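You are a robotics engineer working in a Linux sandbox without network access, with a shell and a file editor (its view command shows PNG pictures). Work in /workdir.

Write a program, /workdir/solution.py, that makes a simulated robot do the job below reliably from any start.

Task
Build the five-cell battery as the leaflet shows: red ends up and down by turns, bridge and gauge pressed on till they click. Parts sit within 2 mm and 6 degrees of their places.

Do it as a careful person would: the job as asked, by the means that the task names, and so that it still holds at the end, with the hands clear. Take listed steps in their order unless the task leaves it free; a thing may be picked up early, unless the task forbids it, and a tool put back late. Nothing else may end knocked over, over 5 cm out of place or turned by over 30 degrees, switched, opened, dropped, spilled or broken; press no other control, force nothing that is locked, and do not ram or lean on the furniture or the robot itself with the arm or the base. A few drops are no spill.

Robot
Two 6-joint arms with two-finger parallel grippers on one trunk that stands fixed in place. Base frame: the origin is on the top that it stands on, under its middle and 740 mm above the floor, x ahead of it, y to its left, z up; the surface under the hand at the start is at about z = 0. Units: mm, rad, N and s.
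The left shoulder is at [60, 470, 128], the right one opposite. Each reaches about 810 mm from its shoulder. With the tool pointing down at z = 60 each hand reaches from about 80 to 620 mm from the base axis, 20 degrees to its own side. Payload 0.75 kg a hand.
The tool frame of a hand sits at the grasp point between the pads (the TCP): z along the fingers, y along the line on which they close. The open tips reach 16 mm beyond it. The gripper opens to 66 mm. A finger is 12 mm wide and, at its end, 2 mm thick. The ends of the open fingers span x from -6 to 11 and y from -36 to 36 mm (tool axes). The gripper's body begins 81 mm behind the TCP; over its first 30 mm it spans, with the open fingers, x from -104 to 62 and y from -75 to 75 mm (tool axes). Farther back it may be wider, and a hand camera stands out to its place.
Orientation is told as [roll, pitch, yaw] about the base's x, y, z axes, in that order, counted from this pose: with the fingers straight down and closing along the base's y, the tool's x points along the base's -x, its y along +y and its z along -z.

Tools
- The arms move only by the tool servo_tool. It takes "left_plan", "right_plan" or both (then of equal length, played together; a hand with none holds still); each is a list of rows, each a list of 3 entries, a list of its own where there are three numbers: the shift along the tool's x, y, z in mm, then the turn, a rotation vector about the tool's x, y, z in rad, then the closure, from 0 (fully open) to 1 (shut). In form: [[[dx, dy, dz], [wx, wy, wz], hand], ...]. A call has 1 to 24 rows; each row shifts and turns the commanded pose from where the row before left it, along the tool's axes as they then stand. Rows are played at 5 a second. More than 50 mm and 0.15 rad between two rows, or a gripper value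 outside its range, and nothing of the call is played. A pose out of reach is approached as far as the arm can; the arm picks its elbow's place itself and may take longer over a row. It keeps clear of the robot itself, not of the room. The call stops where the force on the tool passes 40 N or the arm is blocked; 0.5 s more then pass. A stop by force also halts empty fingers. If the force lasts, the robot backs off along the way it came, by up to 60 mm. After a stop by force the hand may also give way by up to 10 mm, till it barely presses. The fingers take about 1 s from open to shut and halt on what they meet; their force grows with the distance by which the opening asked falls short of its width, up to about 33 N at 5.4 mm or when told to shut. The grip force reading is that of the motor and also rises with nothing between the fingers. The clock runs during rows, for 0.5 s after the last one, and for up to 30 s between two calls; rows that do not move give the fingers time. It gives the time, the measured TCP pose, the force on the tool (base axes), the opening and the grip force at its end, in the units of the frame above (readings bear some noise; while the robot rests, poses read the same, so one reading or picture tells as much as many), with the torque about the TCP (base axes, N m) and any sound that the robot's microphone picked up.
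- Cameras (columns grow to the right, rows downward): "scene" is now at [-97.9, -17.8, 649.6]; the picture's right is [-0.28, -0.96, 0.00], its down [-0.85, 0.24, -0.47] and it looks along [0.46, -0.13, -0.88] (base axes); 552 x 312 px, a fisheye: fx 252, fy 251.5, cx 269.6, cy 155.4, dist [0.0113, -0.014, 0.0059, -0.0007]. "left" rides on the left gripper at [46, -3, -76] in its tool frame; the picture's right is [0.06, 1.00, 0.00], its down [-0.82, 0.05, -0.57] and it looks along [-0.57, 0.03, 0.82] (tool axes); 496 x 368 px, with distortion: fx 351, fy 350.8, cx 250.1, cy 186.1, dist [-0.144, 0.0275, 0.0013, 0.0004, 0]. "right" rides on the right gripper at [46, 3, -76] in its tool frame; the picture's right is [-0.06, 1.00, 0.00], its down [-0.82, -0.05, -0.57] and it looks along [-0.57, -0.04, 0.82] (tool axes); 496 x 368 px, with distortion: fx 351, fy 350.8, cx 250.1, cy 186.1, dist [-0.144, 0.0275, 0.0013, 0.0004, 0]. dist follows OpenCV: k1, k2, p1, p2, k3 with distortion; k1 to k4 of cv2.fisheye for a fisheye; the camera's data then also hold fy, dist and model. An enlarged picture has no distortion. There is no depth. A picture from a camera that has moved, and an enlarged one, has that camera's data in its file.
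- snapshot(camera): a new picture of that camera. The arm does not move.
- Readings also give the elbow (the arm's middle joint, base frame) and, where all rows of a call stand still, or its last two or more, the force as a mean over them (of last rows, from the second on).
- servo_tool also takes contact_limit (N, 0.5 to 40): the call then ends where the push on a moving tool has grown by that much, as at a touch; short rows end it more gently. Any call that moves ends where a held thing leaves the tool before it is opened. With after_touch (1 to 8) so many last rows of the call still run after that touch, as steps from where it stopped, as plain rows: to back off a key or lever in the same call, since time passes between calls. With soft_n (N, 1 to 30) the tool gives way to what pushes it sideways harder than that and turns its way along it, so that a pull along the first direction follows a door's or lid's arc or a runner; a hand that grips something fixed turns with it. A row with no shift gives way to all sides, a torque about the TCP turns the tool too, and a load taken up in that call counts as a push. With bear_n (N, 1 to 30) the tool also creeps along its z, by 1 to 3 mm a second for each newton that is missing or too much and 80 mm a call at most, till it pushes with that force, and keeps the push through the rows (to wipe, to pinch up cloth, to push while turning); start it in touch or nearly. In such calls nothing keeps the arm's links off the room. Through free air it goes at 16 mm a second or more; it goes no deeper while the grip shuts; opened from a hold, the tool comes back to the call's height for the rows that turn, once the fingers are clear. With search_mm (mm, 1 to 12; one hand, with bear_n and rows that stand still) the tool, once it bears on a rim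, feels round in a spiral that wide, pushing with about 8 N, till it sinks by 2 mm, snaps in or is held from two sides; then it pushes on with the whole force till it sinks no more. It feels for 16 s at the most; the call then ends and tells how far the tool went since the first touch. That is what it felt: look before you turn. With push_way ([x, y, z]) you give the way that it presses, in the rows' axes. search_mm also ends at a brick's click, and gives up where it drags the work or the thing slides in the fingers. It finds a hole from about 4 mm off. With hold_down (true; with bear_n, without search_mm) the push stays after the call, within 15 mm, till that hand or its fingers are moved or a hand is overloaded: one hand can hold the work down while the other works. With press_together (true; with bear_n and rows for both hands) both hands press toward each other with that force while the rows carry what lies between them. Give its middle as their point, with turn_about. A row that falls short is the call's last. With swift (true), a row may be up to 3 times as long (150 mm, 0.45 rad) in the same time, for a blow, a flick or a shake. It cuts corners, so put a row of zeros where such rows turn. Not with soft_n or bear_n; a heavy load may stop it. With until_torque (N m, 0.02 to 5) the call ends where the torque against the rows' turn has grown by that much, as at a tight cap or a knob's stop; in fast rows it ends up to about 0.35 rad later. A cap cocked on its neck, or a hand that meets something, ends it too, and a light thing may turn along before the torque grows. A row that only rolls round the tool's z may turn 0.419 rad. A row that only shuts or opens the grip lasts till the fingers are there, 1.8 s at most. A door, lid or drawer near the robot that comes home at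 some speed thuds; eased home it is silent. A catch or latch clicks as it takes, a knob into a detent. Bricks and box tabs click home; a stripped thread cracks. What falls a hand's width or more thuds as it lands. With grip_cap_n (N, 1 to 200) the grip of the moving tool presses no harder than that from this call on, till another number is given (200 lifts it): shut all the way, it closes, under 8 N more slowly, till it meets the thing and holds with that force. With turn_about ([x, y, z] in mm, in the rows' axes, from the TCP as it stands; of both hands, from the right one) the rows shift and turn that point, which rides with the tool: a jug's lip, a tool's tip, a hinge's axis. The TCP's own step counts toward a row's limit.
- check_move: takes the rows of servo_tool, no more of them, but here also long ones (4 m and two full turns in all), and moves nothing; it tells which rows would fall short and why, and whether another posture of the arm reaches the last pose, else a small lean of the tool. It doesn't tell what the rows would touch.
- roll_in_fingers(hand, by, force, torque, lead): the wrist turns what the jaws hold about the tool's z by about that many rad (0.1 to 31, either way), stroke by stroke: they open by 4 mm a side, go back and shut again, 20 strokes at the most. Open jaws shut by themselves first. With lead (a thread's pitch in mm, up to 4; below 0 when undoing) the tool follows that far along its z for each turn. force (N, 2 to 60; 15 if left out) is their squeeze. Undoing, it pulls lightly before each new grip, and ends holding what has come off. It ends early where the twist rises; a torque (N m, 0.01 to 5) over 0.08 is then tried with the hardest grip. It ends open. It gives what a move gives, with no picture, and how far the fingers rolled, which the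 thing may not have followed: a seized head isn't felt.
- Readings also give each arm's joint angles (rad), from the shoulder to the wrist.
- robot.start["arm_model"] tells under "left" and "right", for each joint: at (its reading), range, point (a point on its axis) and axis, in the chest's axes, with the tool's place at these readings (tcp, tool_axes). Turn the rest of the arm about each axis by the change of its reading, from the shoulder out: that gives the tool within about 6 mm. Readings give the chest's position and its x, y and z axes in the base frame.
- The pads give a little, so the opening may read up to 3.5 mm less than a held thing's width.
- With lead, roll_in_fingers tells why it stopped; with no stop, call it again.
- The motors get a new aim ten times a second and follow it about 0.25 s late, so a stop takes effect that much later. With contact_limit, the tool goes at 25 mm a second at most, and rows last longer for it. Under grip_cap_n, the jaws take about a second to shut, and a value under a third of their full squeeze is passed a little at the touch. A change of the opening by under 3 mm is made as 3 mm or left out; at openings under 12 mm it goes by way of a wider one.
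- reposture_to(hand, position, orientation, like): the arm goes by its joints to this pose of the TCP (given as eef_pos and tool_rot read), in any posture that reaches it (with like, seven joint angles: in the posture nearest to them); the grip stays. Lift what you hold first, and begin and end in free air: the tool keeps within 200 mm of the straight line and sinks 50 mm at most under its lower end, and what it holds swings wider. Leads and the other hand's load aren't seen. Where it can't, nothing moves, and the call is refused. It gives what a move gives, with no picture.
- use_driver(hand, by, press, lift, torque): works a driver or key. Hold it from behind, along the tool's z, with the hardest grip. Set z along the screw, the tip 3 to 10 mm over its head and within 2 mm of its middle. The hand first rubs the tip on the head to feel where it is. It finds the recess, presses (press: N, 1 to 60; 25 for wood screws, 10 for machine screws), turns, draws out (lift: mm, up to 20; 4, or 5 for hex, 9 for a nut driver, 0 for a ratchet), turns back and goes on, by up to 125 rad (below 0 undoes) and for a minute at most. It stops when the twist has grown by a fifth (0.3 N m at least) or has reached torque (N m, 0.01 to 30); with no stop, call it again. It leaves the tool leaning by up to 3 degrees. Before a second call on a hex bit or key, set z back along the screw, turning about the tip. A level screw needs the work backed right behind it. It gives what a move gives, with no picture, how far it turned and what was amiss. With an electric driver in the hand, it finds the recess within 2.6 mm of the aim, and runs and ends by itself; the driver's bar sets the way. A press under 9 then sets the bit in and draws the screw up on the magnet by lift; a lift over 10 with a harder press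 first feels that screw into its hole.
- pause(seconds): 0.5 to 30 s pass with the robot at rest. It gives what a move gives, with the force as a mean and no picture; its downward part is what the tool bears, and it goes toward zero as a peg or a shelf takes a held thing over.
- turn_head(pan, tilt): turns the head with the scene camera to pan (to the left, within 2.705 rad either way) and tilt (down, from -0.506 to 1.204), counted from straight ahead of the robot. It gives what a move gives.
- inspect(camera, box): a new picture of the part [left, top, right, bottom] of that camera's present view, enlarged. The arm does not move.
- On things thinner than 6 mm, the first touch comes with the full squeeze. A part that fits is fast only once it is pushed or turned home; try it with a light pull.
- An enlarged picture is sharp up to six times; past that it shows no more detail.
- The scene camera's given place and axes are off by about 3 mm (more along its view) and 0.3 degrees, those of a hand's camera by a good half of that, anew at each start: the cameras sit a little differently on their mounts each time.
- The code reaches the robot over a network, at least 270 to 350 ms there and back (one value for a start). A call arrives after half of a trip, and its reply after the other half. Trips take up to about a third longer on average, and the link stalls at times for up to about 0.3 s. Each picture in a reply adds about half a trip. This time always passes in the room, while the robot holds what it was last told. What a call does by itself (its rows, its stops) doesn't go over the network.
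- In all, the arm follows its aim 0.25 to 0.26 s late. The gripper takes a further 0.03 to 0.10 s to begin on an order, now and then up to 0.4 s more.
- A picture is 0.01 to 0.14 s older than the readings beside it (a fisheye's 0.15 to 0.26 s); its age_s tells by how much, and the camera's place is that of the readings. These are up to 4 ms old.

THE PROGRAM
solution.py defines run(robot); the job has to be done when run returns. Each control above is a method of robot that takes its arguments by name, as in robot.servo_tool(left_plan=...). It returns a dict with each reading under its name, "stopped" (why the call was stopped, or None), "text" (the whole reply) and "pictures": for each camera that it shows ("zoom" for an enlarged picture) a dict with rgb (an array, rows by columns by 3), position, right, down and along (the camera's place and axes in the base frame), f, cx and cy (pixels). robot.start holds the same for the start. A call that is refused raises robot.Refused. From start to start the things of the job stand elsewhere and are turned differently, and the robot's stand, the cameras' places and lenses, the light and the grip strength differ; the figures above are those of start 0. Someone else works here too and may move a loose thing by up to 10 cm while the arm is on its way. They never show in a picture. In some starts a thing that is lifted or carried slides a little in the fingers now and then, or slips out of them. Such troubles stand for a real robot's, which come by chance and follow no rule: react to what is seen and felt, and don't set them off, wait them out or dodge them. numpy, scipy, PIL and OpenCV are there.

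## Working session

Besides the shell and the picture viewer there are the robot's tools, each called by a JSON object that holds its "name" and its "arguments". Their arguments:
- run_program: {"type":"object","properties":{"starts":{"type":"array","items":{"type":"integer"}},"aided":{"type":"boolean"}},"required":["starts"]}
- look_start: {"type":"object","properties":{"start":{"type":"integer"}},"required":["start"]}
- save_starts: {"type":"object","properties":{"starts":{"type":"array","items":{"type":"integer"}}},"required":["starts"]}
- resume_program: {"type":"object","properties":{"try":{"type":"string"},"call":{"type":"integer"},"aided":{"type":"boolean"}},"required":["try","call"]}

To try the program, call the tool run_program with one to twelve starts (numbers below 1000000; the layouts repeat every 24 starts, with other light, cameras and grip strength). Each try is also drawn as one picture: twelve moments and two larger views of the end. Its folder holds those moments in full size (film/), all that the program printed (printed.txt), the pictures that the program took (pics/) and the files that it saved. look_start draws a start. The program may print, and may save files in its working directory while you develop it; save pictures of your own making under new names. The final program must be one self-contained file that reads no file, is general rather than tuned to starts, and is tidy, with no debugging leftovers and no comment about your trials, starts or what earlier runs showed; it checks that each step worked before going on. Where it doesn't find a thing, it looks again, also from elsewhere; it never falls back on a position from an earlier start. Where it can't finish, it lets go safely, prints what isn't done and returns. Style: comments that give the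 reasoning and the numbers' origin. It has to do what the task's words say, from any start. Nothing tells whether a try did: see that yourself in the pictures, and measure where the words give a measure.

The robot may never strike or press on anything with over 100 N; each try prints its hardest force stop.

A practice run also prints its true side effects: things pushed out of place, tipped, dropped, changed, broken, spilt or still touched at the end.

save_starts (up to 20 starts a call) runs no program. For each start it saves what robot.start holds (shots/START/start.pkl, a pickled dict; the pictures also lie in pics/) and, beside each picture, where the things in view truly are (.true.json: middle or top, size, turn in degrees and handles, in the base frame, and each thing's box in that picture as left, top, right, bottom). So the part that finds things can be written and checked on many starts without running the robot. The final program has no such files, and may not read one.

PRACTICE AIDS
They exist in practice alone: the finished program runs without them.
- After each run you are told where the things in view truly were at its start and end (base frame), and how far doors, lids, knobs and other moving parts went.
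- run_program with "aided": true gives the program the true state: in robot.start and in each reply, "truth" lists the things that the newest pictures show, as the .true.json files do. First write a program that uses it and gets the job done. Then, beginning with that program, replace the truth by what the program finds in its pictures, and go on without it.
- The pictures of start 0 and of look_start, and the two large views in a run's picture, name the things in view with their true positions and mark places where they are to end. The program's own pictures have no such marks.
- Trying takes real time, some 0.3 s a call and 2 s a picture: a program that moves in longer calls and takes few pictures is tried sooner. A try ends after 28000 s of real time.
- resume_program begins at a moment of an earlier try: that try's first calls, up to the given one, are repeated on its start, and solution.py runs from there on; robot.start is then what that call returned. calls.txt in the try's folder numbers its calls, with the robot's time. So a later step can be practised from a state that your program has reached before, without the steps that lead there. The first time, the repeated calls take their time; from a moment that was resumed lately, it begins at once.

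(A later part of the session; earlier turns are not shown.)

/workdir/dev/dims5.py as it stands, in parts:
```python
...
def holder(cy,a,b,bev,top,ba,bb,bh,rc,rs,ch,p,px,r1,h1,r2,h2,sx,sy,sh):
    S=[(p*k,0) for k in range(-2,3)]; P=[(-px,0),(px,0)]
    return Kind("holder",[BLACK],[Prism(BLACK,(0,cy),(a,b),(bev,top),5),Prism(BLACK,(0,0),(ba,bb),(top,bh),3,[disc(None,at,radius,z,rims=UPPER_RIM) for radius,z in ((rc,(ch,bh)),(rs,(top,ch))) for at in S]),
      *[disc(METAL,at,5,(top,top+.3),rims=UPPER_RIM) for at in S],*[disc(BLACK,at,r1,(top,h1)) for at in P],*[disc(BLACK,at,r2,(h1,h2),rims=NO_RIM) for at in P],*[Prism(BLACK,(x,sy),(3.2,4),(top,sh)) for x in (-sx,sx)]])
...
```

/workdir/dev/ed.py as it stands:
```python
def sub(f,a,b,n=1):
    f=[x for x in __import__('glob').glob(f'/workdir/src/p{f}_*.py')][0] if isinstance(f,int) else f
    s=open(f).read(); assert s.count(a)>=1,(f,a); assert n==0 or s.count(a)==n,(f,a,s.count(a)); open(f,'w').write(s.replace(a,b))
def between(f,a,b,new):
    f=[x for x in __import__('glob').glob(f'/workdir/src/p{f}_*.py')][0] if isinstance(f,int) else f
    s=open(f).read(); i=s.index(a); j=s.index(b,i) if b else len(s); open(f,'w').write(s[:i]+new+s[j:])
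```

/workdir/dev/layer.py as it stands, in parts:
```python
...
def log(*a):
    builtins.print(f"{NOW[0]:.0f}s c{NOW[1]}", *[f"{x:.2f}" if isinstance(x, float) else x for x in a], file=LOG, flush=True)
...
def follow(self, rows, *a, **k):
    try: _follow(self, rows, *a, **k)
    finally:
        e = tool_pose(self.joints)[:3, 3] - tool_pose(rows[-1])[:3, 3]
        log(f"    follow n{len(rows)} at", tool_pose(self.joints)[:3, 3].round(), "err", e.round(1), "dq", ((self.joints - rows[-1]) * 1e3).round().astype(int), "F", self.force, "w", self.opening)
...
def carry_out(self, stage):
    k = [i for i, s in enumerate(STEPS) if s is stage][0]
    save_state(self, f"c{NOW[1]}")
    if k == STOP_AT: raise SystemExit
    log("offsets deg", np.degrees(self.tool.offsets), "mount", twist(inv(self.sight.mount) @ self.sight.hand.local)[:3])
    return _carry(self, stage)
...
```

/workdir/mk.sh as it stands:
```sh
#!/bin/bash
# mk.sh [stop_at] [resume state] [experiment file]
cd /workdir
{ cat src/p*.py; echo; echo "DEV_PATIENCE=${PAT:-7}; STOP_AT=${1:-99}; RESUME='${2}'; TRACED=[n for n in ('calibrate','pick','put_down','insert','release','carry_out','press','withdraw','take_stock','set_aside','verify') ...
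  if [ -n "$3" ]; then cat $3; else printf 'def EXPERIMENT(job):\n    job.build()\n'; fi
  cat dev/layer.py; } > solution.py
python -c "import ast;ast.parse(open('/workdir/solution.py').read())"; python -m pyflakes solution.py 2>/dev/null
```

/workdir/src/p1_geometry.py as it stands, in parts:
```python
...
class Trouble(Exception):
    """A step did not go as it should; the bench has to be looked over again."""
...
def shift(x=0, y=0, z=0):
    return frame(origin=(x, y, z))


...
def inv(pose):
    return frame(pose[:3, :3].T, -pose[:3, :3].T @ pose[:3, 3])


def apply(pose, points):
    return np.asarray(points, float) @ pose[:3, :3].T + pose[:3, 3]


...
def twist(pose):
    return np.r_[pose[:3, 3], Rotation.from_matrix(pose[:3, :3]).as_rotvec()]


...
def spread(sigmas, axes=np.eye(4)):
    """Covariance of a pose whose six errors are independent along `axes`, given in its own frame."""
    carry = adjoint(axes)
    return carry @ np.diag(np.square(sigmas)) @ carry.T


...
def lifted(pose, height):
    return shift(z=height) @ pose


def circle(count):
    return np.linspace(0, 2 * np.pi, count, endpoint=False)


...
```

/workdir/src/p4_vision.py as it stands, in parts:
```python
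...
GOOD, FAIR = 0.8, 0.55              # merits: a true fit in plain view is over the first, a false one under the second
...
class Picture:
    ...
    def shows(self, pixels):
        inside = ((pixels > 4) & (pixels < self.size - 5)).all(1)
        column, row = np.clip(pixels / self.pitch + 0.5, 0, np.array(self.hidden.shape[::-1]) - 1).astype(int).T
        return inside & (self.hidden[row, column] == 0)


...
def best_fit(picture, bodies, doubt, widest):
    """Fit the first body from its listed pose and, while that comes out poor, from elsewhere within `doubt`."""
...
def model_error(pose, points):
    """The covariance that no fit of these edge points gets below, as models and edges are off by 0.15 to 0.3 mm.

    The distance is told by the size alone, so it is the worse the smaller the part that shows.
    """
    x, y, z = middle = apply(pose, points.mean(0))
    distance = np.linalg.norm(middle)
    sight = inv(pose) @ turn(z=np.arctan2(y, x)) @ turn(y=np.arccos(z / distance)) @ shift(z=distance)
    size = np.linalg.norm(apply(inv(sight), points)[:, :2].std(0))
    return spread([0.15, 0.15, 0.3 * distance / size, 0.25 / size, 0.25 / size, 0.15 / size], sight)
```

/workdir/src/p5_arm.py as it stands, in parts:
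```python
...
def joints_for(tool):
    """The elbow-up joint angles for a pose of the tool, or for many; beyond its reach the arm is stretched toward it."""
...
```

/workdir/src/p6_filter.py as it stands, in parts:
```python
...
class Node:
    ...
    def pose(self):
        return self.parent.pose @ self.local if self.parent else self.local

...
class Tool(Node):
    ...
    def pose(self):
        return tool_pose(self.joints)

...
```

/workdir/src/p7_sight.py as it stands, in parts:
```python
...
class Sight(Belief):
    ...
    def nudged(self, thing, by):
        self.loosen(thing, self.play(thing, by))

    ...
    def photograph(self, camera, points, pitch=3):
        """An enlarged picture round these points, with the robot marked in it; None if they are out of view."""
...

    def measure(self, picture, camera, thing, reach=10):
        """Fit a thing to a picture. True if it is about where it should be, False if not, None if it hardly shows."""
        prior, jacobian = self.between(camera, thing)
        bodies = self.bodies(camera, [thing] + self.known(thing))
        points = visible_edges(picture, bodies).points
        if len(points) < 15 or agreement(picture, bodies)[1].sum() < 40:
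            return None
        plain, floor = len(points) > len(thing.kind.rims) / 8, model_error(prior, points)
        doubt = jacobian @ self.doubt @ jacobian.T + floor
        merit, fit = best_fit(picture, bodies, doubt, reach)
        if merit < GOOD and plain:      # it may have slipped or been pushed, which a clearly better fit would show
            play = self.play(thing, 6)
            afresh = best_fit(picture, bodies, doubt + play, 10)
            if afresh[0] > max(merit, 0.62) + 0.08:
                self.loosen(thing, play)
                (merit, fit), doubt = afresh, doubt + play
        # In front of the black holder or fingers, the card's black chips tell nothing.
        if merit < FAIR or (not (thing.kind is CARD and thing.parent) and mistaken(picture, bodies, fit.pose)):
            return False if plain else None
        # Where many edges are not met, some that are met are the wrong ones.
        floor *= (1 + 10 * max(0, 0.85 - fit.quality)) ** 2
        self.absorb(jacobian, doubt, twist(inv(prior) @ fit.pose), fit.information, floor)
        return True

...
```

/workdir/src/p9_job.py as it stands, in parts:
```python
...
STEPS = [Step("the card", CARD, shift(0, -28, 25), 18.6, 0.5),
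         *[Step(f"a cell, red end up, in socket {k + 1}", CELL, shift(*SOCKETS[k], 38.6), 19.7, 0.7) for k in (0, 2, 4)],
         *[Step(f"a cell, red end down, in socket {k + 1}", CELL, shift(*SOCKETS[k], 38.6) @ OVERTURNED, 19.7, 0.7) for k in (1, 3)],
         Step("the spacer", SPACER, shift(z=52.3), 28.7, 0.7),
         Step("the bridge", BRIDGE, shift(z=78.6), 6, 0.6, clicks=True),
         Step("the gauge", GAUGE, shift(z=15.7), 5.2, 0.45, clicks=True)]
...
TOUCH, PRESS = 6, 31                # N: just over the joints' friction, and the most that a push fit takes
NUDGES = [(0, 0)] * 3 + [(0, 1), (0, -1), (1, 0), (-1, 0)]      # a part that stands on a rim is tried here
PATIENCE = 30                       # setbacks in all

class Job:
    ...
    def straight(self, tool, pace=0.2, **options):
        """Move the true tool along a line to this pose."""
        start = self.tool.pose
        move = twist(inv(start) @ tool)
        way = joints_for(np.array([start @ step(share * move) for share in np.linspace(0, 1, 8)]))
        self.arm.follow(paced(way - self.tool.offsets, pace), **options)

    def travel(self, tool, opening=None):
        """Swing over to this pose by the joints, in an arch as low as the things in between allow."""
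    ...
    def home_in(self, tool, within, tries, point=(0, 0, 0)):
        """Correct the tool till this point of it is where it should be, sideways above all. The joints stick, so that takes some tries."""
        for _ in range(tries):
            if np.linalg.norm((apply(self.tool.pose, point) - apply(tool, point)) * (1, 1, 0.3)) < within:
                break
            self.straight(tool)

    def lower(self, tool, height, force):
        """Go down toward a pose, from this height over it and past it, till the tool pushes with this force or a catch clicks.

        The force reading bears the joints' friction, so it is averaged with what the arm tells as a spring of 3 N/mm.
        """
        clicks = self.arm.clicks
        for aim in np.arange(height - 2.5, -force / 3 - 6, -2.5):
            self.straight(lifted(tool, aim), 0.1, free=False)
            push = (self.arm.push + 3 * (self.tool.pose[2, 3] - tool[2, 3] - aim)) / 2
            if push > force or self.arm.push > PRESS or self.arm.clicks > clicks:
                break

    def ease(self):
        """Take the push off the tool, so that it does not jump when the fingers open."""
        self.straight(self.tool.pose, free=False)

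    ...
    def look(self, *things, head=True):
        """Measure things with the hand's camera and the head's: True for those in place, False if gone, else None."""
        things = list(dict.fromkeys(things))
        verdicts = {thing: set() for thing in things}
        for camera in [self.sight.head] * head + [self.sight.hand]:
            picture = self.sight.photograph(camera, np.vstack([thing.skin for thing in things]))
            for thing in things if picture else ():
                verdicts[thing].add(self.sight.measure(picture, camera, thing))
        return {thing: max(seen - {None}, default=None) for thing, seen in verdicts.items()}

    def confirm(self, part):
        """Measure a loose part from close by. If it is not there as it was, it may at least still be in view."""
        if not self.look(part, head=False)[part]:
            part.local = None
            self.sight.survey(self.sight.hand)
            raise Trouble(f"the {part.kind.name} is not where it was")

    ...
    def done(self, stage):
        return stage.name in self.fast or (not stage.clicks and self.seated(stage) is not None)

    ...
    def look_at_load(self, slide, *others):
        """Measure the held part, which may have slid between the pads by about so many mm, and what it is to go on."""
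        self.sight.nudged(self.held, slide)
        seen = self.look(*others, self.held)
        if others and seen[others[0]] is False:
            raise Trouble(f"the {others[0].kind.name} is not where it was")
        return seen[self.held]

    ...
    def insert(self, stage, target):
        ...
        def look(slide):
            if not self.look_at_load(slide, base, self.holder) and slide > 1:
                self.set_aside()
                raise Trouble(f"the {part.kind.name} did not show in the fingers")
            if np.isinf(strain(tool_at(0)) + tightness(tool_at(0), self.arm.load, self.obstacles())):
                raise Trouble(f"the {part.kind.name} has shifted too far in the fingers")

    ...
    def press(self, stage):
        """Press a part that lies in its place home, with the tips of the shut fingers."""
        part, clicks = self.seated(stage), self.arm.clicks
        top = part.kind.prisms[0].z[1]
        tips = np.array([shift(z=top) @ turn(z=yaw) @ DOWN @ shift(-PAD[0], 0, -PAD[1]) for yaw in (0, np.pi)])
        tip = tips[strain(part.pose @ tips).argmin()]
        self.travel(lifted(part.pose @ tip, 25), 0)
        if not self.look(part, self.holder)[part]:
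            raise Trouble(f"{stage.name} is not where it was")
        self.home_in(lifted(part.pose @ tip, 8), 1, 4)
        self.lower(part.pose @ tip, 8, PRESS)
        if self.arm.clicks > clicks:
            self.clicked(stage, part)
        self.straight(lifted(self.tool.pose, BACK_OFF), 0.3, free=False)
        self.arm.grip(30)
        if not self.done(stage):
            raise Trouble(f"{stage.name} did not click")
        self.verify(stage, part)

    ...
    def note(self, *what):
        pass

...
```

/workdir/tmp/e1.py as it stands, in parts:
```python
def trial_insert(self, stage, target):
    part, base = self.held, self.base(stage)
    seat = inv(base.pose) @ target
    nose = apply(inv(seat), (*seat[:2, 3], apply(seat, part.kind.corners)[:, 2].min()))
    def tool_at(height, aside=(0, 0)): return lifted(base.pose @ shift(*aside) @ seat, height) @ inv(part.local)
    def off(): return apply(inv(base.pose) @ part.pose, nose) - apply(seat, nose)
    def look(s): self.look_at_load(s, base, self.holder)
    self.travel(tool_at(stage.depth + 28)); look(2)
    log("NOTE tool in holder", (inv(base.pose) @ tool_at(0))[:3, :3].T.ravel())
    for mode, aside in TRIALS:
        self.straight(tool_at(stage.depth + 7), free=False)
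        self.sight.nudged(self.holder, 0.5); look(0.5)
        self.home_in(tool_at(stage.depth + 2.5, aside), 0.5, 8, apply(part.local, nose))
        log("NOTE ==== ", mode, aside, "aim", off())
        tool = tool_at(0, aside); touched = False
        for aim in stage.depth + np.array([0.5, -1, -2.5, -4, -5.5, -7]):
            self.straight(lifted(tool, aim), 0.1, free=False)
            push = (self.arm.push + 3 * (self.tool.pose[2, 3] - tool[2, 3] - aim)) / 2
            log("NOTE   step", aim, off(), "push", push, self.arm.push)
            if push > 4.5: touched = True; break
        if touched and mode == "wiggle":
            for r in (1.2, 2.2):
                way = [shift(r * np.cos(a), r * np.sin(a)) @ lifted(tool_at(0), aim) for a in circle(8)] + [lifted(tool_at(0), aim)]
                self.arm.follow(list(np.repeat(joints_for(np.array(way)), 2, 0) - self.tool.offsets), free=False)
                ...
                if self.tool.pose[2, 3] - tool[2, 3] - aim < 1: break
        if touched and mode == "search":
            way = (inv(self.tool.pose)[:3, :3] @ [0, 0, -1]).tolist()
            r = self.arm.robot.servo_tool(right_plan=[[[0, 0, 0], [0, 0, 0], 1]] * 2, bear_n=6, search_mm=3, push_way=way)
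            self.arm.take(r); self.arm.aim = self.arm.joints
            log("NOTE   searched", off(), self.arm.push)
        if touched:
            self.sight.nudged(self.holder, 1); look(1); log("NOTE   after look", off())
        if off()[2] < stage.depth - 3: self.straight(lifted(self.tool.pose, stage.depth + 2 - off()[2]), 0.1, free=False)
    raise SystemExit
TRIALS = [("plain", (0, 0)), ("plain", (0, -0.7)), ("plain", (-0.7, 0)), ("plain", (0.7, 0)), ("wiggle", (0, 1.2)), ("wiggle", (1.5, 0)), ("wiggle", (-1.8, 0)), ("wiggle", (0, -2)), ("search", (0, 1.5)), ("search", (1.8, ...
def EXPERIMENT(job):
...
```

View /workdir/tmp/a.png

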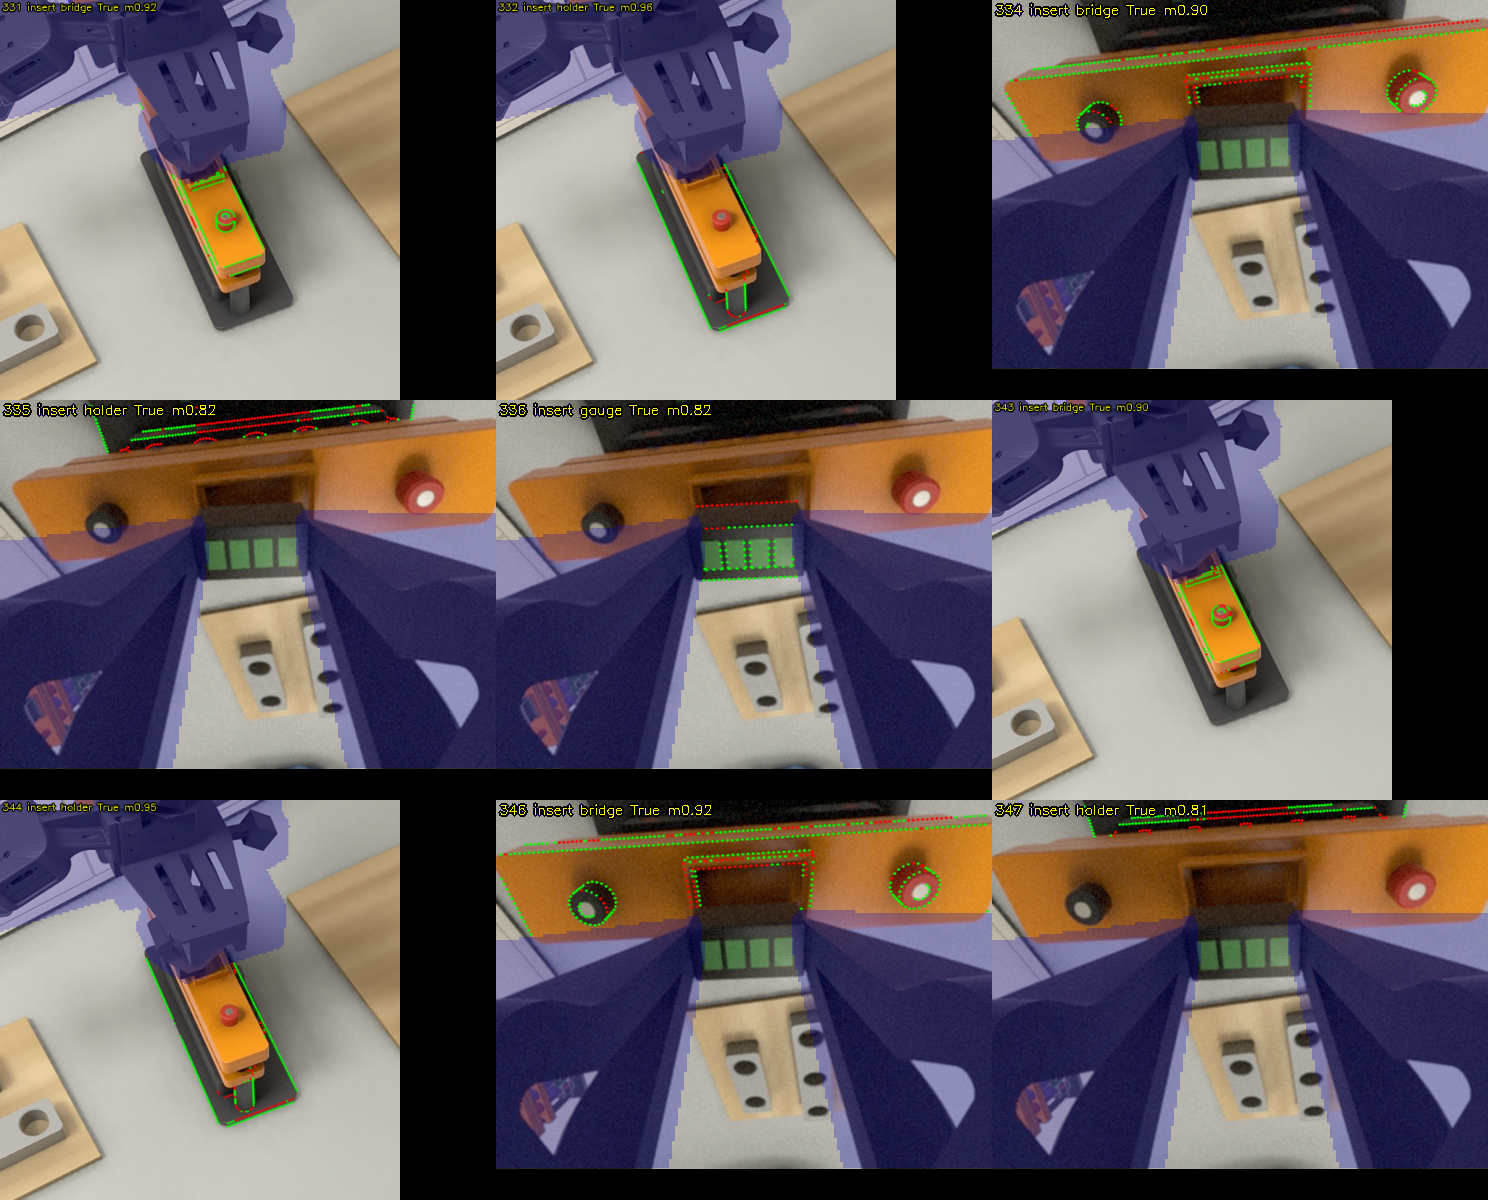

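```bash
cd /workdir/dev; python - <<'E'
from ed import *
sub(7,'''    def measure(self, picture, camera, thing, reach=10):
        """Fit a thing to a picture. True if it is about where it should be, False if not, None if it hardly shows."""
''','''    def measure(self, picture, camera, thing, reach=10, may_have_moved=True):
        """Fit a thing to a picture. True if it is about where it should be, False if not, None if it hardly shows."""
''')
sub(7,'''        if merit < GOOD and plain:      # it may have slipped or been pushed, which a clearly better fit would show
            play = self.play(thing, 6)
            afresh = best_fit(picture, bodies, doubt + play, 10)
            if afresh[0] > max(merit, 0.62) + 0.08:
''','''        if merit < GOOD and plain and may_have_moved and thing.parent in (None, self.tool):
            # It may have slipped or been pushed. Only a clearly better fit is believed.
            play = self.play(thing, 6)
            afresh = best_fit(picture, bodies, doubt + play, 10)
            if afresh[0] > max(merit + 0.08, 0.7 if thing.parent else GOOD):
''')
between(9,'''        things = list(dict.fromkeys(things))
''','''    def confirm(self, part):''','''        verdicts = dict.fromkeys(things)
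        for camera in [self.sight.head] * head + [self.sight.hand]:
            picture = self.sight.photograph(camera, np.vstack([thing.skin for thing in things]))
            for thing in verdicts if picture else ():
                # Once the holder, or a part in it, has been recognised, it has not been pushed away.
                may_have_moved = thing is self.held or not any(verdicts[other] for other in things if other is not self.held)
                verdict = self.sight.measure(picture, camera, thing, may_have_moved=may_have_moved)
                if verdict or verdicts[thing] is None:
                    verdicts[thing] = verdict
        return verdicts

''')
sub(9,'''        if others and seen[others[0]] is False:
            raise Trouble(f"the {others[0].kind.name} is not where it was")
''','''        if others and seen[others[-1]] is False:
            raise Trouble(f"the {others[-1].kind.name} is not where it was")
''')
sub(9,"self.look_at_load(slide, base, self.holder)","self.look_at_load(slide, self.holder, base)")
sub(9,"self.look(part, self.holder)[part]","self.look(self.holder, part)[part]")
sub(4,'''    return spread([0.15, 0.15, 0.3 * distance / size, 0.25 / size, 0.25 / size, 0.15 / size], sight)''',
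'''    sigmas = np.array([0.15, 0.15, 0.3 * distance / size, 0.25 / size, 0.25 / size, 0.15 / size])
    return spread(sigmas * max(1, distance / 300), sight)''')
sub(4,'''as models and edges are off by 0.15 to 0.3 mm.

    The distance is told''','''as models and edges are off by 0.15 to 0.3 mm.

    From afar they are off by more. The distance is told''')
E
sed -n '/def look(self/,/def viewpoint/p' ../src/p9*; cd ..; grep STATE runs/020_start8/log.txt | tail -3
python - <<'E'
s=open('/workdir/tmp/e1.py').read()
s=s.replace("self.look_at_load(s, base, self.holder)","self.look_at_load(s, self.holder, base)")
s=s.replace("np.array([0.5, -1, -2.5, -4, -5.5, -7])","np.array([0.5, -1, -2.5, -4])")
s=s[:s.index("TRIALS = [")]+'''TRIALS = [("plain", (0, 0)), ("plain", (0, -0.7)), ("plain", (0, 0.7)), ("search", (0, 1.5)), ("search", (0, -1.5)), ("search", (1.5, 0)), ("search", (-1.5, 0)), ("search", (1.5, 1.5)), ("search", (-1, -2))]
def EXPERIMENT(job):
    Job.insert = trial_insert
    job.carry_out(STEPS[8])
'''
s=s.replace("if off()[2] < stage.depth - 3:","if self.arm.clicks > clicks: break\n        if off()[2] < stage.depth - 1:").replace("    for mode, aside in TRIALS","    clicks = self.arm.clicks\n    for mode, aside in TRIALS")
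open('/workdir/tmp/e2.py','w').write(s)
E
```

```text
    def look(self, *things, head=True):
        """Measure things with the hand's camera and the head's: True for those in place, False if gone, else None."""
        verdicts = dict.fromkeys(things)
        for camera in [self.sight.head] * head + [self.sight.hand]:
            picture = self.sight.photograph(camera, np.vstack([thing.skin for thing in things]))
            for thing in verdicts if picture else ():
                # Once the holder, or a part in it, has been recognised, it has not been pushed away.
                may_have_moved = thing is self.held or not any(verdicts[other] for other in things if other is not self.held)
                verdict = self.sight.measure(picture, camera, thing, may_have_moved=may_have_moved)
                if verdict or verdicts[thing] is None:
                    verdicts[thing] = verdict
        return verdicts

    def confirm(self, part):
        """Measure a loose part from close by. If it is not there as it was, it may at least still be in view."""
        if not self.look(part, head=False)[part]:
            part.local = None
            self.sight.survey(self.sight.hand)
            raise Trouble(f"the {part.kind.name} is not where it was")

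    def viewpoint(self, point, distance, roll):
572s c471 STATE c471 after call 471
625s c499 STATE c499 after call 499
724s c576 STATE c576 after call 576
```

```bash
cd /workdir; ./mk.sh 99 /workdir/runs/020_start8/state_c499.pkl tmp/e2.py
```

```text
(no output)
```

{"name": "resume_program", "arguments": {"try": "020_start8", "call": 499}}

```text
start 8: the program ran to its end; ended at 885 s after 147 calls; force stops 0; side effects: pack gauge is still touched; picture: runs/022_start8/film.png
truly, at the start (base frame, mm): cell holder middle [306.0, -229.0, 39.0], turned -178.0 degrees; green protection card middle [218.0, -429.0, 25.0], turned -90.0 degrees; purple lithium cell middle [261.0, -37.0, 39.0], turned -94.0 degrees; purple lithium cell middle [264.0, 13.0, 39.0], turned -94.0 degrees; purple lithium cell middle [315.0, -66.0, 39.0], turned -94.0 degrees; purple lithium cell middle [318.0, -16.0, 39.0], turned -94.0 degrees; purple lithium cell middle [286.0, -113.0, 15.0], turned 174.0 degrees; orange cell spacer middle [280.0, -468.0, 11.0], turned -90.0 degrees; orange contact bridge middle [337.0, -413.0, 18.0], turned 89.0 degrees; charge gauge module middle [221.0, -519.0, 15.0], turned -90.0 degrees; blue workshop t-shirt middle [328.0, 258.0, 44.0], its own corners (two of the hem, then the upper outer ends) [[422.0, 266.0, 4.0], [318.0, 238.0, 2.0], [408.0, 386.0, 12.0], [397.0, 198.0, 1.0]], the middle of its top edge [217.0, 290.0, 4.0], 12% lying open; lamp test box middle [485.0, 685.0, 48.0], turned -90.0 degrees; yellow test lead middle [305.0, 689.0, 3.0]; blue test lead middle [230.0, 689.0, 3.0]; pack parts board middle [285.0, -468.0, 10.0], turned -90.0 degrees; yellow banana plug middle [325.0, 790.0, 6.0], turned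 -1.0 degrees
truly, at the end (base frame, mm): cell holder middle [289.0, -222.0, 39.0], turned 178.0 degrees; green protection card middle [289.0, -199.0, 25.0], turned 178.0 degrees; purple lithium cell middle [288.0, -230.0, 39.0], turned -110.0 degrees; purple lithium cell middle [264.0, -229.0, 39.0], turned -171.0 degrees; purple lithium cell middle [337.0, -231.0, 39.0], turned -154.0 degrees; purple lithium cell middle [313.0, -231.0, 39.0], turned -151.0 degrees; purple lithium cell middle [240.0, -228.0, 39.0], turned -169.0 degrees; orange cell spacer middle [288.0, -229.0, 53.0], turned -2.0 degrees; orange contact bridge middle [289.0, -230.0, 83.0], turned 178.0 degrees; charge gauge module middle [291.0, -227.0, 102.0], turned -2.0 degrees; cell rack board middle [289.0, -40.0, 11.0], turned -94.0 degrees; battery leaflet middle [547.0, -165.0, 133.0], turned -95.0 degrees; pack parts board middle [285.0, -469.0, 10.0], turned -90.0 degrees; blue workshop t-shirt middle [328.0, 258.0, 44.0], its own corners (two of the hem, then the upper outer ends) [[422.0, 266.0, 4.0], [318.0, 238.0, 2.0], [408.0, 386.0, 12.0], [397.0, 198.0, 1.0]], the middle of its top edge [217.0, 290.0, 4.0], 12% lying open; lamp test box middle [485.0, 685.0, 48.0], turned -90.0 degrees; yellow test lead middle [305.0, 689.0, 3.0]
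```

```bash
cd /workdir; grep -E "NOTE|TEXT|Trace|Error" runs/022_start8/log.txt | cut -d' ' -f1,4- | cut -c1-250; grep "hand gauge" runs/022_start8/log.txt | cut -c1-120 | awk '{print $3,$7,$11,$12,$13,$14,$15,$16,$17}' | tr '\n' ';'
```

```text
652s tool in holder [-0.    1.    0.03  1.    0.    0.    0.    0.03 -1.  ]
664s ====  plain (0, 0) aim [-0.32 -0.06  8.21]
666s   step 5.70 [-0.15  0.02  5.15] push -0.39 0.90
667s   step 4.20 [ 0.88 -0.38  4.82] push 1.34 0.80
669s   step 2.70 [ 0.28 -0.3   3.61] push 2.07 1.40
670s   step 1.20 [ 0.57 -0.25  1.8 ] push 3.21 4.60
687s ====  plain (0, -0.7) aim [-0.17 -0.2   8.  ]
688s   step 5.70 [ 0.13 -0.61  5.8 ] push 1.29 2.30
690s   step 4.20 [ 0.09 -0.56  5.08] push 3.81 5.00
691s   step 2.70 [ 0.18 -0.62  4.86] push 8.04 9.60
691s   after look [-0.46  1.84  5.67]
700s ====  plain (0, 0.7) aim [-0.18  0.48  8.28]
702s   step 5.70 [0.14 1.04 6.42] push 2.11 2.10
703s   step 4.20 [0.13 0.83 5.91] push 8.01 10.90
703s   after look [-0.59  2.22  5.98]
711s ====  search (0, 1.5) aim [-0.41  1.56  8.24]
713s   step 5.70 [0.27 0.3  4.76] push 0.37 3.50
714s   step 4.20 [0.21 0.53 4.57] push 1.33 1.50
716s   step 2.70 [0.32 0.57 3.79] push 4.65 6.00
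733s servo_tool ['the right tool went since the first touch: [-2.7, 0.8, -1.0]']
733s   searched [ 3.22 -0.29  2.85] 11.90
733s   after look [-0.11  0.92  2.14]
748s ====  search (0, -1.5) aim [-0.14 -1.22  7.8 ]
749s   step 5.70 [ 0.04 -1.73  7.4 ] push 10.65 16.20
766s servo_tool ['the right tool went since the first touch: [-0.7, -3.1, -4.1]']
766s   searched [0.64 1.59 3.17] 10.60
766s   after look [0.09 1.36 2.49]
778s ====  search (1.5, 0) aim [1.9  0.14 7.91]
780s   step 5.70 [1.31 0.96 6.52] push 6.58 10.70
791s servo_tool ['the right tool went since the first touch: [-3.7, -0.3, -3.2]', 'stopped in row 2 (right hand): it sank and bears again, or is held from two sides; the commanded pose is now the measured one']
791s   searched [4.87 1.3  3.48] 4.30
791s   after look [0.43 0.82 2.81]
802s ====  search (-1.5, 0) aim [-1.41 -0.21  7.78]
803s   step 5.70 [-1.81 -0.41  6.99] push 6.63 9.40
814s servo_tool ['the right tool went since the first touch: [-8.6, 8.3, 0.2]']
814s   searched [ 7.13 -8.3   7.52] 13.90
814s   after look [ 3.66 -9.22  6.91]
831s ====  search (1.5, 1.5) aim [1.55 2.09 7.53]
832s   step 5.70 [1.61 1.01 5.32] push 1.91 5.00
834s   step 4.20 [1.62 0.86 5.2 ] push 5.54 8.10
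851s servo_tool ['the right tool went since the first touch: [-0.9, 4.1, -3.3]']
851s   searched [ 2.45 -3.2   1.66] 10.50
851s   after look [-0.01  0.25  1.56]
866s ====  search (-1, -2) aim [-0.7  -2.07  7.65]
868s   step 5.70 [ 0.8 -0.5  2.8] push -3.39 1.90
869s   step 4.20 [ 0.06 -1.17  3.08] push -2.98 -2.60
870s   step 2.70 [-0.07 -1.38  2.58] push 2.12 4.60
872s   step 1.20 [-0.11 -1.16  1.46] push 6.60 12.40
881s servo_tool ['the right tool went since the first touch: [-9.2, 7.7, 0.7]']
881s   searched [ 9.56 -8.08  2.17] 11.50
881s   after look [-0.21 -1.1   1.86]
#0 m0.93 [ 0.5 -0.2 -0.7] [ 1.1 -0.2;#1 m0.90 [-0.1 0.1 -0.2] [-0. -0.1 0. ];#7 m0.98 [-0.1 0.4 1.3] [ 1.9 -0.1 -0.1];#13 m0.98 [-0. -0.2 0.5] [0.3 0.1 0.1] sig;#19 m0.87 [-0. -0. 0.2] [0.3 0.1 0.1] sig;#25 m0.97 [-0.1 -1.8 3. ] [-3.5 0. 0.2];#31 m0.85 [ 0. 0.4 -0.2] [ 1.5 0.1;#37 m0.97 [ 0. -0.2 0.1] [-4.5 0. -0.1];#43 m0.83 [ 0.1 0.9 -1.2] [ 0.3 -0.1;#49 m0.97 [ 0. 0.9 -1.4] [ 0.5 -0.1;#55 m0.88 [-0.1 -3. 4.2] [-1.2 -0.1 -0. ];#61 m0.97 [ 0.1 1.5 -1.4] [ 0.7 -0.;#67 m0.84 [ 0. 0.9 -1.3] [ 0.3 -0.1;#73 m0.97 [ 0. 0.8 -1.3] [ 0.3 -0.1;#79 m0.95 [ 0. 1. -1.4] [ 0.8 -0.1;#85 m0.87 [ 0. 0.4 -0.8] [-0.2 -0.1 -0.1];#91 m0.84 [ 0. 0.2 -0.5] [-0.4 -0. -0.;#97 m0.98 [ 0. 0.1 -0.3] [-0.8 0. -0.;#103 m0.98 [ 0. 0.3 -0.5] [ 0.2 -0.1;#109 m0.96 [-0. -0.2 0.2] [-0.7 -0. -0.1] sig;
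```

```bash
cd /workdir/dev; python - <<'E'
from ed import *
between(9,'''    def lower(self, tool, height, force):''','''    def ease(self):''','''    def lower(self, tool, height, force, rim=None):
        """Go down toward a pose, from this height over it and past it, till the tool pushes with this force or a catch clicks.

        The force reading bears the joints' friction, so it is averaged with what the arm tells as a spring.
        A part sticks on a chamfer. Where it is stopped within the heights of `rim`, a wiggle lets it slide on.
        """
        clicks, wiggles, aim, push = self.arm.clicks, list(WIGGLES), height, 0
        while aim > -force / SPRING - 6 and self.arm.push < PRESS and self.arm.clicks == clicks:
            if push < force:
                aim -= np.clip((force - push) / SPRING, 1.2, 2.5)
                self.straight(lifted(tool, aim), 0.1, free=False)
            elif rim and wiggles and rim[0] < height < rim[1]:
                radius = wiggles.pop(0)
                way = [shift(radius * np.cos(angle), radius * np.sin(angle), aim) @ tool for angle in circle(16)]
                self.arm.follow(list(joints_for(np.array(way + [lifted(tool, aim)] * 2)) - self.tool.offsets), free=False)
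            else:
                break
            height = self.tool.pose[2, 3] - tool[2, 3]
            push = (self.arm.push + SPRING * (height - aim)) / 2
            self.note("  step", aim, height, push, len(wiggles), self.tool.pose[:2, 3] - tool[:2, 3])

''')
sub(9,'''NUDGES = [(0, 0)] * 3 + [(0, 1), (0, -1), (1, 0), (-1, 0)]      # a part that stands on a rim is tried here
''','''SPRING = 3                          # N/mm: how the arm gives way
WIGGLES = 1.2, 1.8, 2.4             # their radii
NUDGES = [(0, 0)] * 3 + [(0, 1), (0, -1), (1, 0), (-1, 0)]      # a part that stands on a rim is tried here
''')
E
cd ..; cat > tmp/e1.py <<'E'
def trial_insert(self, stage, target):
    part, base = self.held, self.base(stage)
    seat = inv(base.pose) @ target
    nose = apply(inv(seat), (*seat[:2, 3], apply(seat, part.kind.corners)[:, 2].min()))
    def tool_at(height, aside=(0, 0)): return lifted(base.pose @ shift(*aside) @ seat, height) @ inv(part.local)
    def off(): return apply(inv(base.pose) @ part.pose, nose) - apply(seat, nose)
    def look(s): self.look_at_load(s, self.holder, base)
    self.travel(tool_at(stage.depth + 28)); look(2)
    clicks = self.arm.clicks
    for aside in TRIALS:
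        self.straight(tool_at(stage.depth + 7), free=False)
        self.sight.nudged(self.holder, 0.5); look(0.5)
        self.home_in(tool_at(stage.depth + 2.5, aside), stage.aim, 8, apply(part.local, nose))
        log("NOTE ==== ", aside, "aim", off(), "holder", self.holder.pose[:2, 3], "grip", np.degrees(twist(part.local)[3:]), part.local[:3, 3])
        cut = 12 if stage.depth > 10 else 0
        self.lower(tool_at(cut, aside), stage.depth + 2.5 - cut, TOUCH, (0.75 * stage.depth - cut, stage.depth + 4.5 - cut))
        log("NOTE   end", off())
        self.sight.nudged(self.holder, 1); look(1); log("NOTE   after look", off())
        if self.arm.clicks > clicks: break
        if off()[2] < stage.depth - 1: self.straight(lifted(self.tool.pose, stage.depth + 2 - off()[2]), 0.1, free=False)
    raise SystemExit
TRIALS = [(0, 0), (0, 1.2), (0, -1.2), (1, 0), (-2.5, 0), (0.7, 1.2), (-1, -2), (0, 0)]
def EXPERIMENT(job):
    Job.insert = trial_insert
    job.carry_out([s for s in STEPS if not job.done(s)][0])
E
./mk.sh 99 /workdir/runs/020_start13/state_c209.pkl tmp/e1.py
```

```text
(no output)
```

{"name": "resume_program", "arguments": {"try": "020_start13", "call": 209}}

```text
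start 13: the program ran to its end; ended at 649 s after 205 calls; force stops 0; side effects: pack cell is still touched; picture: runs/023_start13/film.png
truly, at the start (base frame, mm): cell holder middle [292.0, -199.0, 39.0], turned -6.0 degrees; green protection card middle [222.0, -360.0, 25.0], turned -88.0 degrees; purple lithium cell middle [229.0, -6.0, 15.0], turned 5.0 degrees; purple lithium cell middle [261.0, 49.0, 39.0], turned -87.0 degrees; purple lithium cell middle [320.0, -23.0, 39.0], turned -87.0 degrees; purple lithium cell middle [318.0, 27.0, 39.0], turned -87.0 degrees; purple lithium cell middle [244.0, -75.0, 15.0], turned -146.0 degrees; orange cell spacer middle [285.0, -399.0, 11.0], turned -88.0 degrees; orange contact bridge middle [348.0, -397.0, 18.0], turned -88.0 degrees; charge gauge module middle [227.0, -470.0, 15.0], turned -114.0 degrees; cell rack board middle [291.0, 0.0, 11.0], turned -87.0 degrees; pack parts board middle [290.0, -399.0, 10.0], turned -88.0 degrees; battery leaflet middle [546.0, -163.0, 133.0], turned -83.0 degrees; blue workshop t-shirt middle [328.0, 307.0, 44.0], its own corners (two of the hem, then the upper outer ends) [[422.0, 316.0, 4.0], [318.0, 288.0, 2.0], [409.0, 436.0, 12.0], [397.0, 248.0, 1.0]], the middle of its top edge [218.0, 340.0, 4.0], 12% lying open
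truly, at the end (base frame, mm): cell holder middle [290.0, -198.0, 39.0], turned -3.0 degrees; purple lithium cell middle [339.0, -192.0, 60.0], turned 167.0 degrees; purple lithium cell middle [261.0, 48.0, 39.0], turned -88.0 degrees; purple lithium cell middle [242.0, -187.0, 39.0], turned -151.0 degrees; purple lithium cell middle [318.0, 26.0, 39.0], turned -88.0 degrees; purple lithium cell middle [290.0, -190.0, 39.0], turned 16.0 degrees; orange cell spacer middle [284.0, -399.0, 11.0], turned -89.0 degrees; orange contact bridge middle [347.0, -397.0, 18.0], turned -89.0 degrees; charge gauge module middle [226.0, -470.0, 15.0], turned -114.0 degrees; battery leaflet middle [546.0, -163.0, 133.0], turned -83.0 degrees; cell rack board middle [292.0, -1.0, 11.0], turned -88.0 degrees; pack parts board middle [288.0, -398.0, 10.0], turned -88.0 degrees; blue workshop t-shirt middle [328.0, 307.0, 44.0], its own corners (two of the hem, then the upper outer ends) [[422.0, 316.0, 4.0], [318.0, 288.0, 2.0], [409.0, 436.0, 12.0], [397.0, 248.0, 1.0]], the middle of its top edge [218.0, 340.0, 4.0], 12% lying open; yellow test lead middle [305.0, 739.0, 3.0]; lamp test box middle [485.0, 735.0, 48.0], turned -90.0 degrees; blue test lead middle [230.0, 739.0, 3.0]
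```

```bash
cd /workdir; cat > tmp/w.sh <<'E'
grep -E "NOTE|TEXT|Trace|Error" runs/$1/log.txt | cut -d' ' -f4- | sed -n '/====/,$p' | awk '/step/{printf "(%s h%s p%s w%s) ",$2,$3,$4,$5; next} {print}' | cut -c1-420
E
sh tmp/w.sh 023_start13; sed -i 's/^TRIALS = .*/TRIALS = [(0, 0), (0, 1.2), (0, -1.2), (1.3, 0), (-1.3, 0), (1, 1.5), (-1, -1.8), (0, 0)]/' tmp/e1.py; ./mk.sh 99 /workdir/runs/020_start8/state_c499.pkl tmp/e1.py
```

```text
====  (0, 0) aim [ 0.27  0.17 22.6 ] holder [ 280.74 -190.33] grip [-120.78   92.6   -40.47] [-10.37  -0.05  27.57]
(8.20 h9.20 p2.09 w3) (6.90 h6.92 p0.04 w3) (4.91 h6.34 p4.24 w3) (3.71 h6.28 p6.40 w3) (3.71 h4.53 p0.68 w2) (1.94 h3.36 p2.74 w2) (0.74 h1.91 p2.71 w2) (-0.46 h-0.89 p-0.54 w2) (-2.64 h-1.96 p1.97 w2) (-3.98 h-2.91 p2.35 w2) (-5.20 h-3.78 p2.32 w2) (-6.43 h-5.41 p2.13 w2) (-7.72 h-7.45 p1.05 w2) (-9.36 h-8.69 p1.81 w2)   end [ 0.1  -0.91  3.31]
  after look [ 0.12 -0.05  3.62]
====  (0, 1.2) aim [ 0.66  1.96 22.94] holder [ 281.07 -190.13] grip [-120.43   92.5   -41.21] [-10.53  -0.01  27.39]
(8.20 h7.34 p-0.54 w3) (6.02 h6.95 p5.39 w3) (4.82 h6.61 p7.28 w3) (4.82 h4.92 p-0.34 w2) (2.70 h2.69 p0.93 w2) (1.02 h-0.11 p-1.64 w2) (-1.48 h-2.51 p-0.74 w2) (-3.73 h-4.16 p0.21 w2) (-5.66 h-6.57 p-0.51 w2) (-7.83 h-8.31 p-0.46 w2) (-9.98 h-9.56 p1.53 w2)   end [0.37 0.79 2.43]
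  after look [0.35 0.46 2.54]
====  (0, -1.2) aim [-0.01 -0.74 23.08] holder [ 281.09 -189.46] grip [-119.46   91.96  -42.99] [-11.04   0.16  27.18]
(8.20 h7.22 p-0.92 w3) (5.89 h6.54 p3.22 w3) (4.69 h6.36 p4.85 w3) (3.49 h6.12 p8.78 w3) (3.49 h3.44 p-0.43 w2) (1.35 h0.02 p-1.59 w2) (-1.15 h-1.19 p-0.17 w2) (-3.21 h-4.03 p-0.19 w2) (-5.27 h-5.09 p0.76 w2) (-7.01 h-6.36 p1.08 w2) (-8.65 h-8.49 p1.04 w2)   end [ 0.46 -0.89  3.51]
  after look [ 0.02 -0.    3.59]
====  (1, 0) aim [ 1.06  0.   22.33] holder [ 281.34 -189.48] grip [-118.28   91.12  -44.66] [-11.6    0.19  26.88]
(8.20 h7.62 p-0.22 w3) (6.13 h7.15 p5.59 w3) (4.93 h6.67 p6.22 w3) (4.93 h5.08 p-0.12 w2) (2.89 h2.73 p0.27 w2) (0.98 h1.09 p0.92 w2) (-0.72 h-0.27 p1.67 w2) (-2.16 h-1.42 p1.71 w2) (-3.59 h-3.44 p0.82 w2) (-5.32 h-6.20 p-0.57 w2) (-7.51 h-8.41 p-0.85 w2) (-9.79 h-10.45 p-0.79 w2)   end [ 0.51 -0.1   1.52]
  after look [ 0.21 -0.28  1.3 ]
====  (-2.5, 0) aim [-2.99  0.39 22.04] holder [ 281.66 -188.98] grip [-117.52   90.54  -45.55] [-11.93   0.12  26.6 ]
(8.20 h9.33 p2.30 w3) (6.97 h7.24 p0.57 w3) (5.16 h6.11 p1.88 w3) (3.78 h4.94 p2.13 w3) (2.49 h3.21 p1.63 w3) (1.04 h1.21 p0.76 w3) (-0.71 h-1.31 p-0.40 w3) (-2.84 h-2.62 p0.93 w3) (-4.53 h-3.77 p2.14 w3) (-5.82 h-5.99 p-0.06 w3) (-7.84 h-7.31 p1.54 w3) (-9.33 h-8.19 p2.60 w3)   end [-1.96 -0.32  3.83]
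  after look [-0.54 -0.21  3.45]
====  (0.7, 1.2) aim [ 0.51  1.71 22.43] holder [ 281.12 -188.46] grip [-117.69   90.48  -45.08] [-12.79   0.09  27.31]
(8.20 h8.81 p3.77 w3) (7.00 h8.71 p8.52 w3) (7.00 h9.09 p3.54 w2) (5.80 h8.64 p8.02 w2) (5.80 h8.92 p6.67 w1) (5.80 h7.82 p4.14 w0) (4.60 h7.08 p7.62 w0)   end [ 2.41  0.3  19.13]
  after look [ 0.57  0.64 18.82]
====  (-1, -2) aim [-1.58 -2.07 21.63] holder [ 281.52 -188.2 ] grip [-116.06   89.12  -46.95] [-13.9   -0.01  27.04]
(8.20 h9.02 p1.78 w3) (6.79 h7.71 p2.13 w3) (5.50 h6.42 p3.32 w3) (4.30 h4.83 p1.53 w3) (2.81 h3.09 p0.62 w3) (1.02 h1.05 p0.50 w3) (-0.81 h-0.55 p0.99 w3) (-2.48 h-1.19 p2.54 w3) (-3.68 h-2.16 p3.13 w3) (-4.88 h-3.69 p2.60 w3) (-6.08 h-5.32 p1.64 w3) (-7.54 h-6.46 p2.61 w3) (-8.74 h-7.60 p2.10 w3)   end [-0.99 -2.01  4.43]
  after look [-0.54 -0.43  4.72]
====  (0, 0) aim [-0.19 -0.16 22.94] holder [ 281.73 -188.68] grip [-115.87   88.87  -47.  ] [-14.1   -0.08  27.25]
(8.20 h7.88 p-0.33 w3) (6.09 h6.28 p3.54 w3) (4.89 h4.70 p-0.18 w3) (2.83 h2.60 p0.12 w3) (0.87 h0.20 p-0.09 w3) (-1.17 h-2.03 p-1.65 w3) (-3.67 h-4.36 p-0.80 w3) (-5.93 h-5.90 p0.65 w3) (-7.72 h-7.92 p0.70 w3) (-9.48 h-9.27 p0.56 w3)   end [-0.13  0.33  2.73]
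  after look [-0.71 -0.28  2.93]
```

{"name": "resume_program", "arguments": {"try": "020_start8", "call": 499}}

```text
start 8: the program ran to its end; ended at 626 s after 0 calls; force stops 0; side effects: none; picture: runs/024_start8/film.png
truly, at the start (base frame, mm): cell holder middle [306.0, -229.0, 39.0], turned -178.0 degrees; green protection card middle [218.0, -429.0, 25.0], turned -90.0 degrees; purple lithium cell middle [261.0, -37.0, 39.0], turned -94.0 degrees; purple lithium cell middle [264.0, 13.0, 39.0], turned -94.0 degrees; purple lithium cell middle [315.0, -66.0, 39.0], turned -94.0 degrees; purple lithium cell middle [318.0, -16.0, 39.0], turned -94.0 degrees; purple lithium cell middle [286.0, -113.0, 15.0], turned 174.0 degrees; orange cell spacer middle [280.0, -468.0, 11.0], turned -90.0 degrees; orange contact bridge middle [337.0, -413.0, 18.0], turned 89.0 degrees; charge gauge module middle [221.0, -519.0, 15.0], turned -90.0 degrees; blue workshop t-shirt middle [328.0, 258.0, 44.0], its own corners (two of the hem, then the upper outer ends) [[422.0, 266.0, 4.0], [318.0, 238.0, 2.0], [408.0, 386.0, 12.0], [397.0, 198.0, 1.0]], the middle of its top edge [217.0, 290.0, 4.0], 12% lying open; lamp test box middle [485.0, 685.0, 48.0], turned -90.0 degrees; yellow test lead middle [305.0, 689.0, 3.0]; blue test lead middle [230.0, 689.0, 3.0]; pack parts board middle [285.0, -468.0, 10.0], turned -90.0 degrees; yellow banana plug middle [325.0, 790.0, 6.0], turned -1.0 degrees
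truly, at the end (base frame, mm): cell holder middle [309.0, -230.0, 39.0], turned -178.0 degrees; green protection card middle [308.0, -207.0, 25.0], turned -178.0 degrees; orange cell spacer middle [309.0, -238.0, 53.0], turned 2.0 degrees; orange contact bridge middle [309.0, -238.0, 83.0], turned -178.0 degrees; charge gauge module middle [221.0, -519.0, 15.0], turned -90.0 degrees; cell rack board middle [289.0, -40.0, 11.0], turned -94.0 degrees; battery leaflet middle [547.0, -165.0, 133.0], turned -95.0 degrees; pack parts board middle [285.0, -469.0, 10.0], turned -90.0 degrees; blue workshop t-shirt middle [328.0, 258.0, 44.0], its own corners (two of the hem, then the upper outer ends) [[422.0, 266.0, 4.0], [318.0, 238.0, 2.0], [408.0, 386.0, 12.0], [397.0, 198.0, 1.0]], the middle of its top edge [217.0, 290.0, 4.0], 12% lying open; lamp test box middle [485.0, 685.0, 48.0], turned -90.0 degrees; yellow test lead middle [305.0, 689.0, 3.0]; blue test lead middle [230.0, 689.0, 3.0]; yellow banana plug middle [325.0, 790.0, 6.0], turned -1.0 degrees; yellow banana plug middle [285.0, 790.0, 6.0], turned -2.0 degrees; blue banana plug middle [250.0, 790.0, 6.0], turned -176.0 degrees; blue banana plug middle [210.0, 790.0, 6.0], turned -38.0 degrees
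55, in g
    return f(self, *a, **k)
  File "solution.py", line 1644, in carry_out
    self.pick(*self.choose(stage))
               ~~~~~~~~~~~^^^^^^^
  File "solution.py", line 1476, in choose
    raise Trouble(f"no grip reaches the {stage.kind.name}")
<run_path>.Trouble: no grip reaches the card
```

```bash
cd /workdir; sh tmp/w.sh 024_start8
```

```text
(no output)
```

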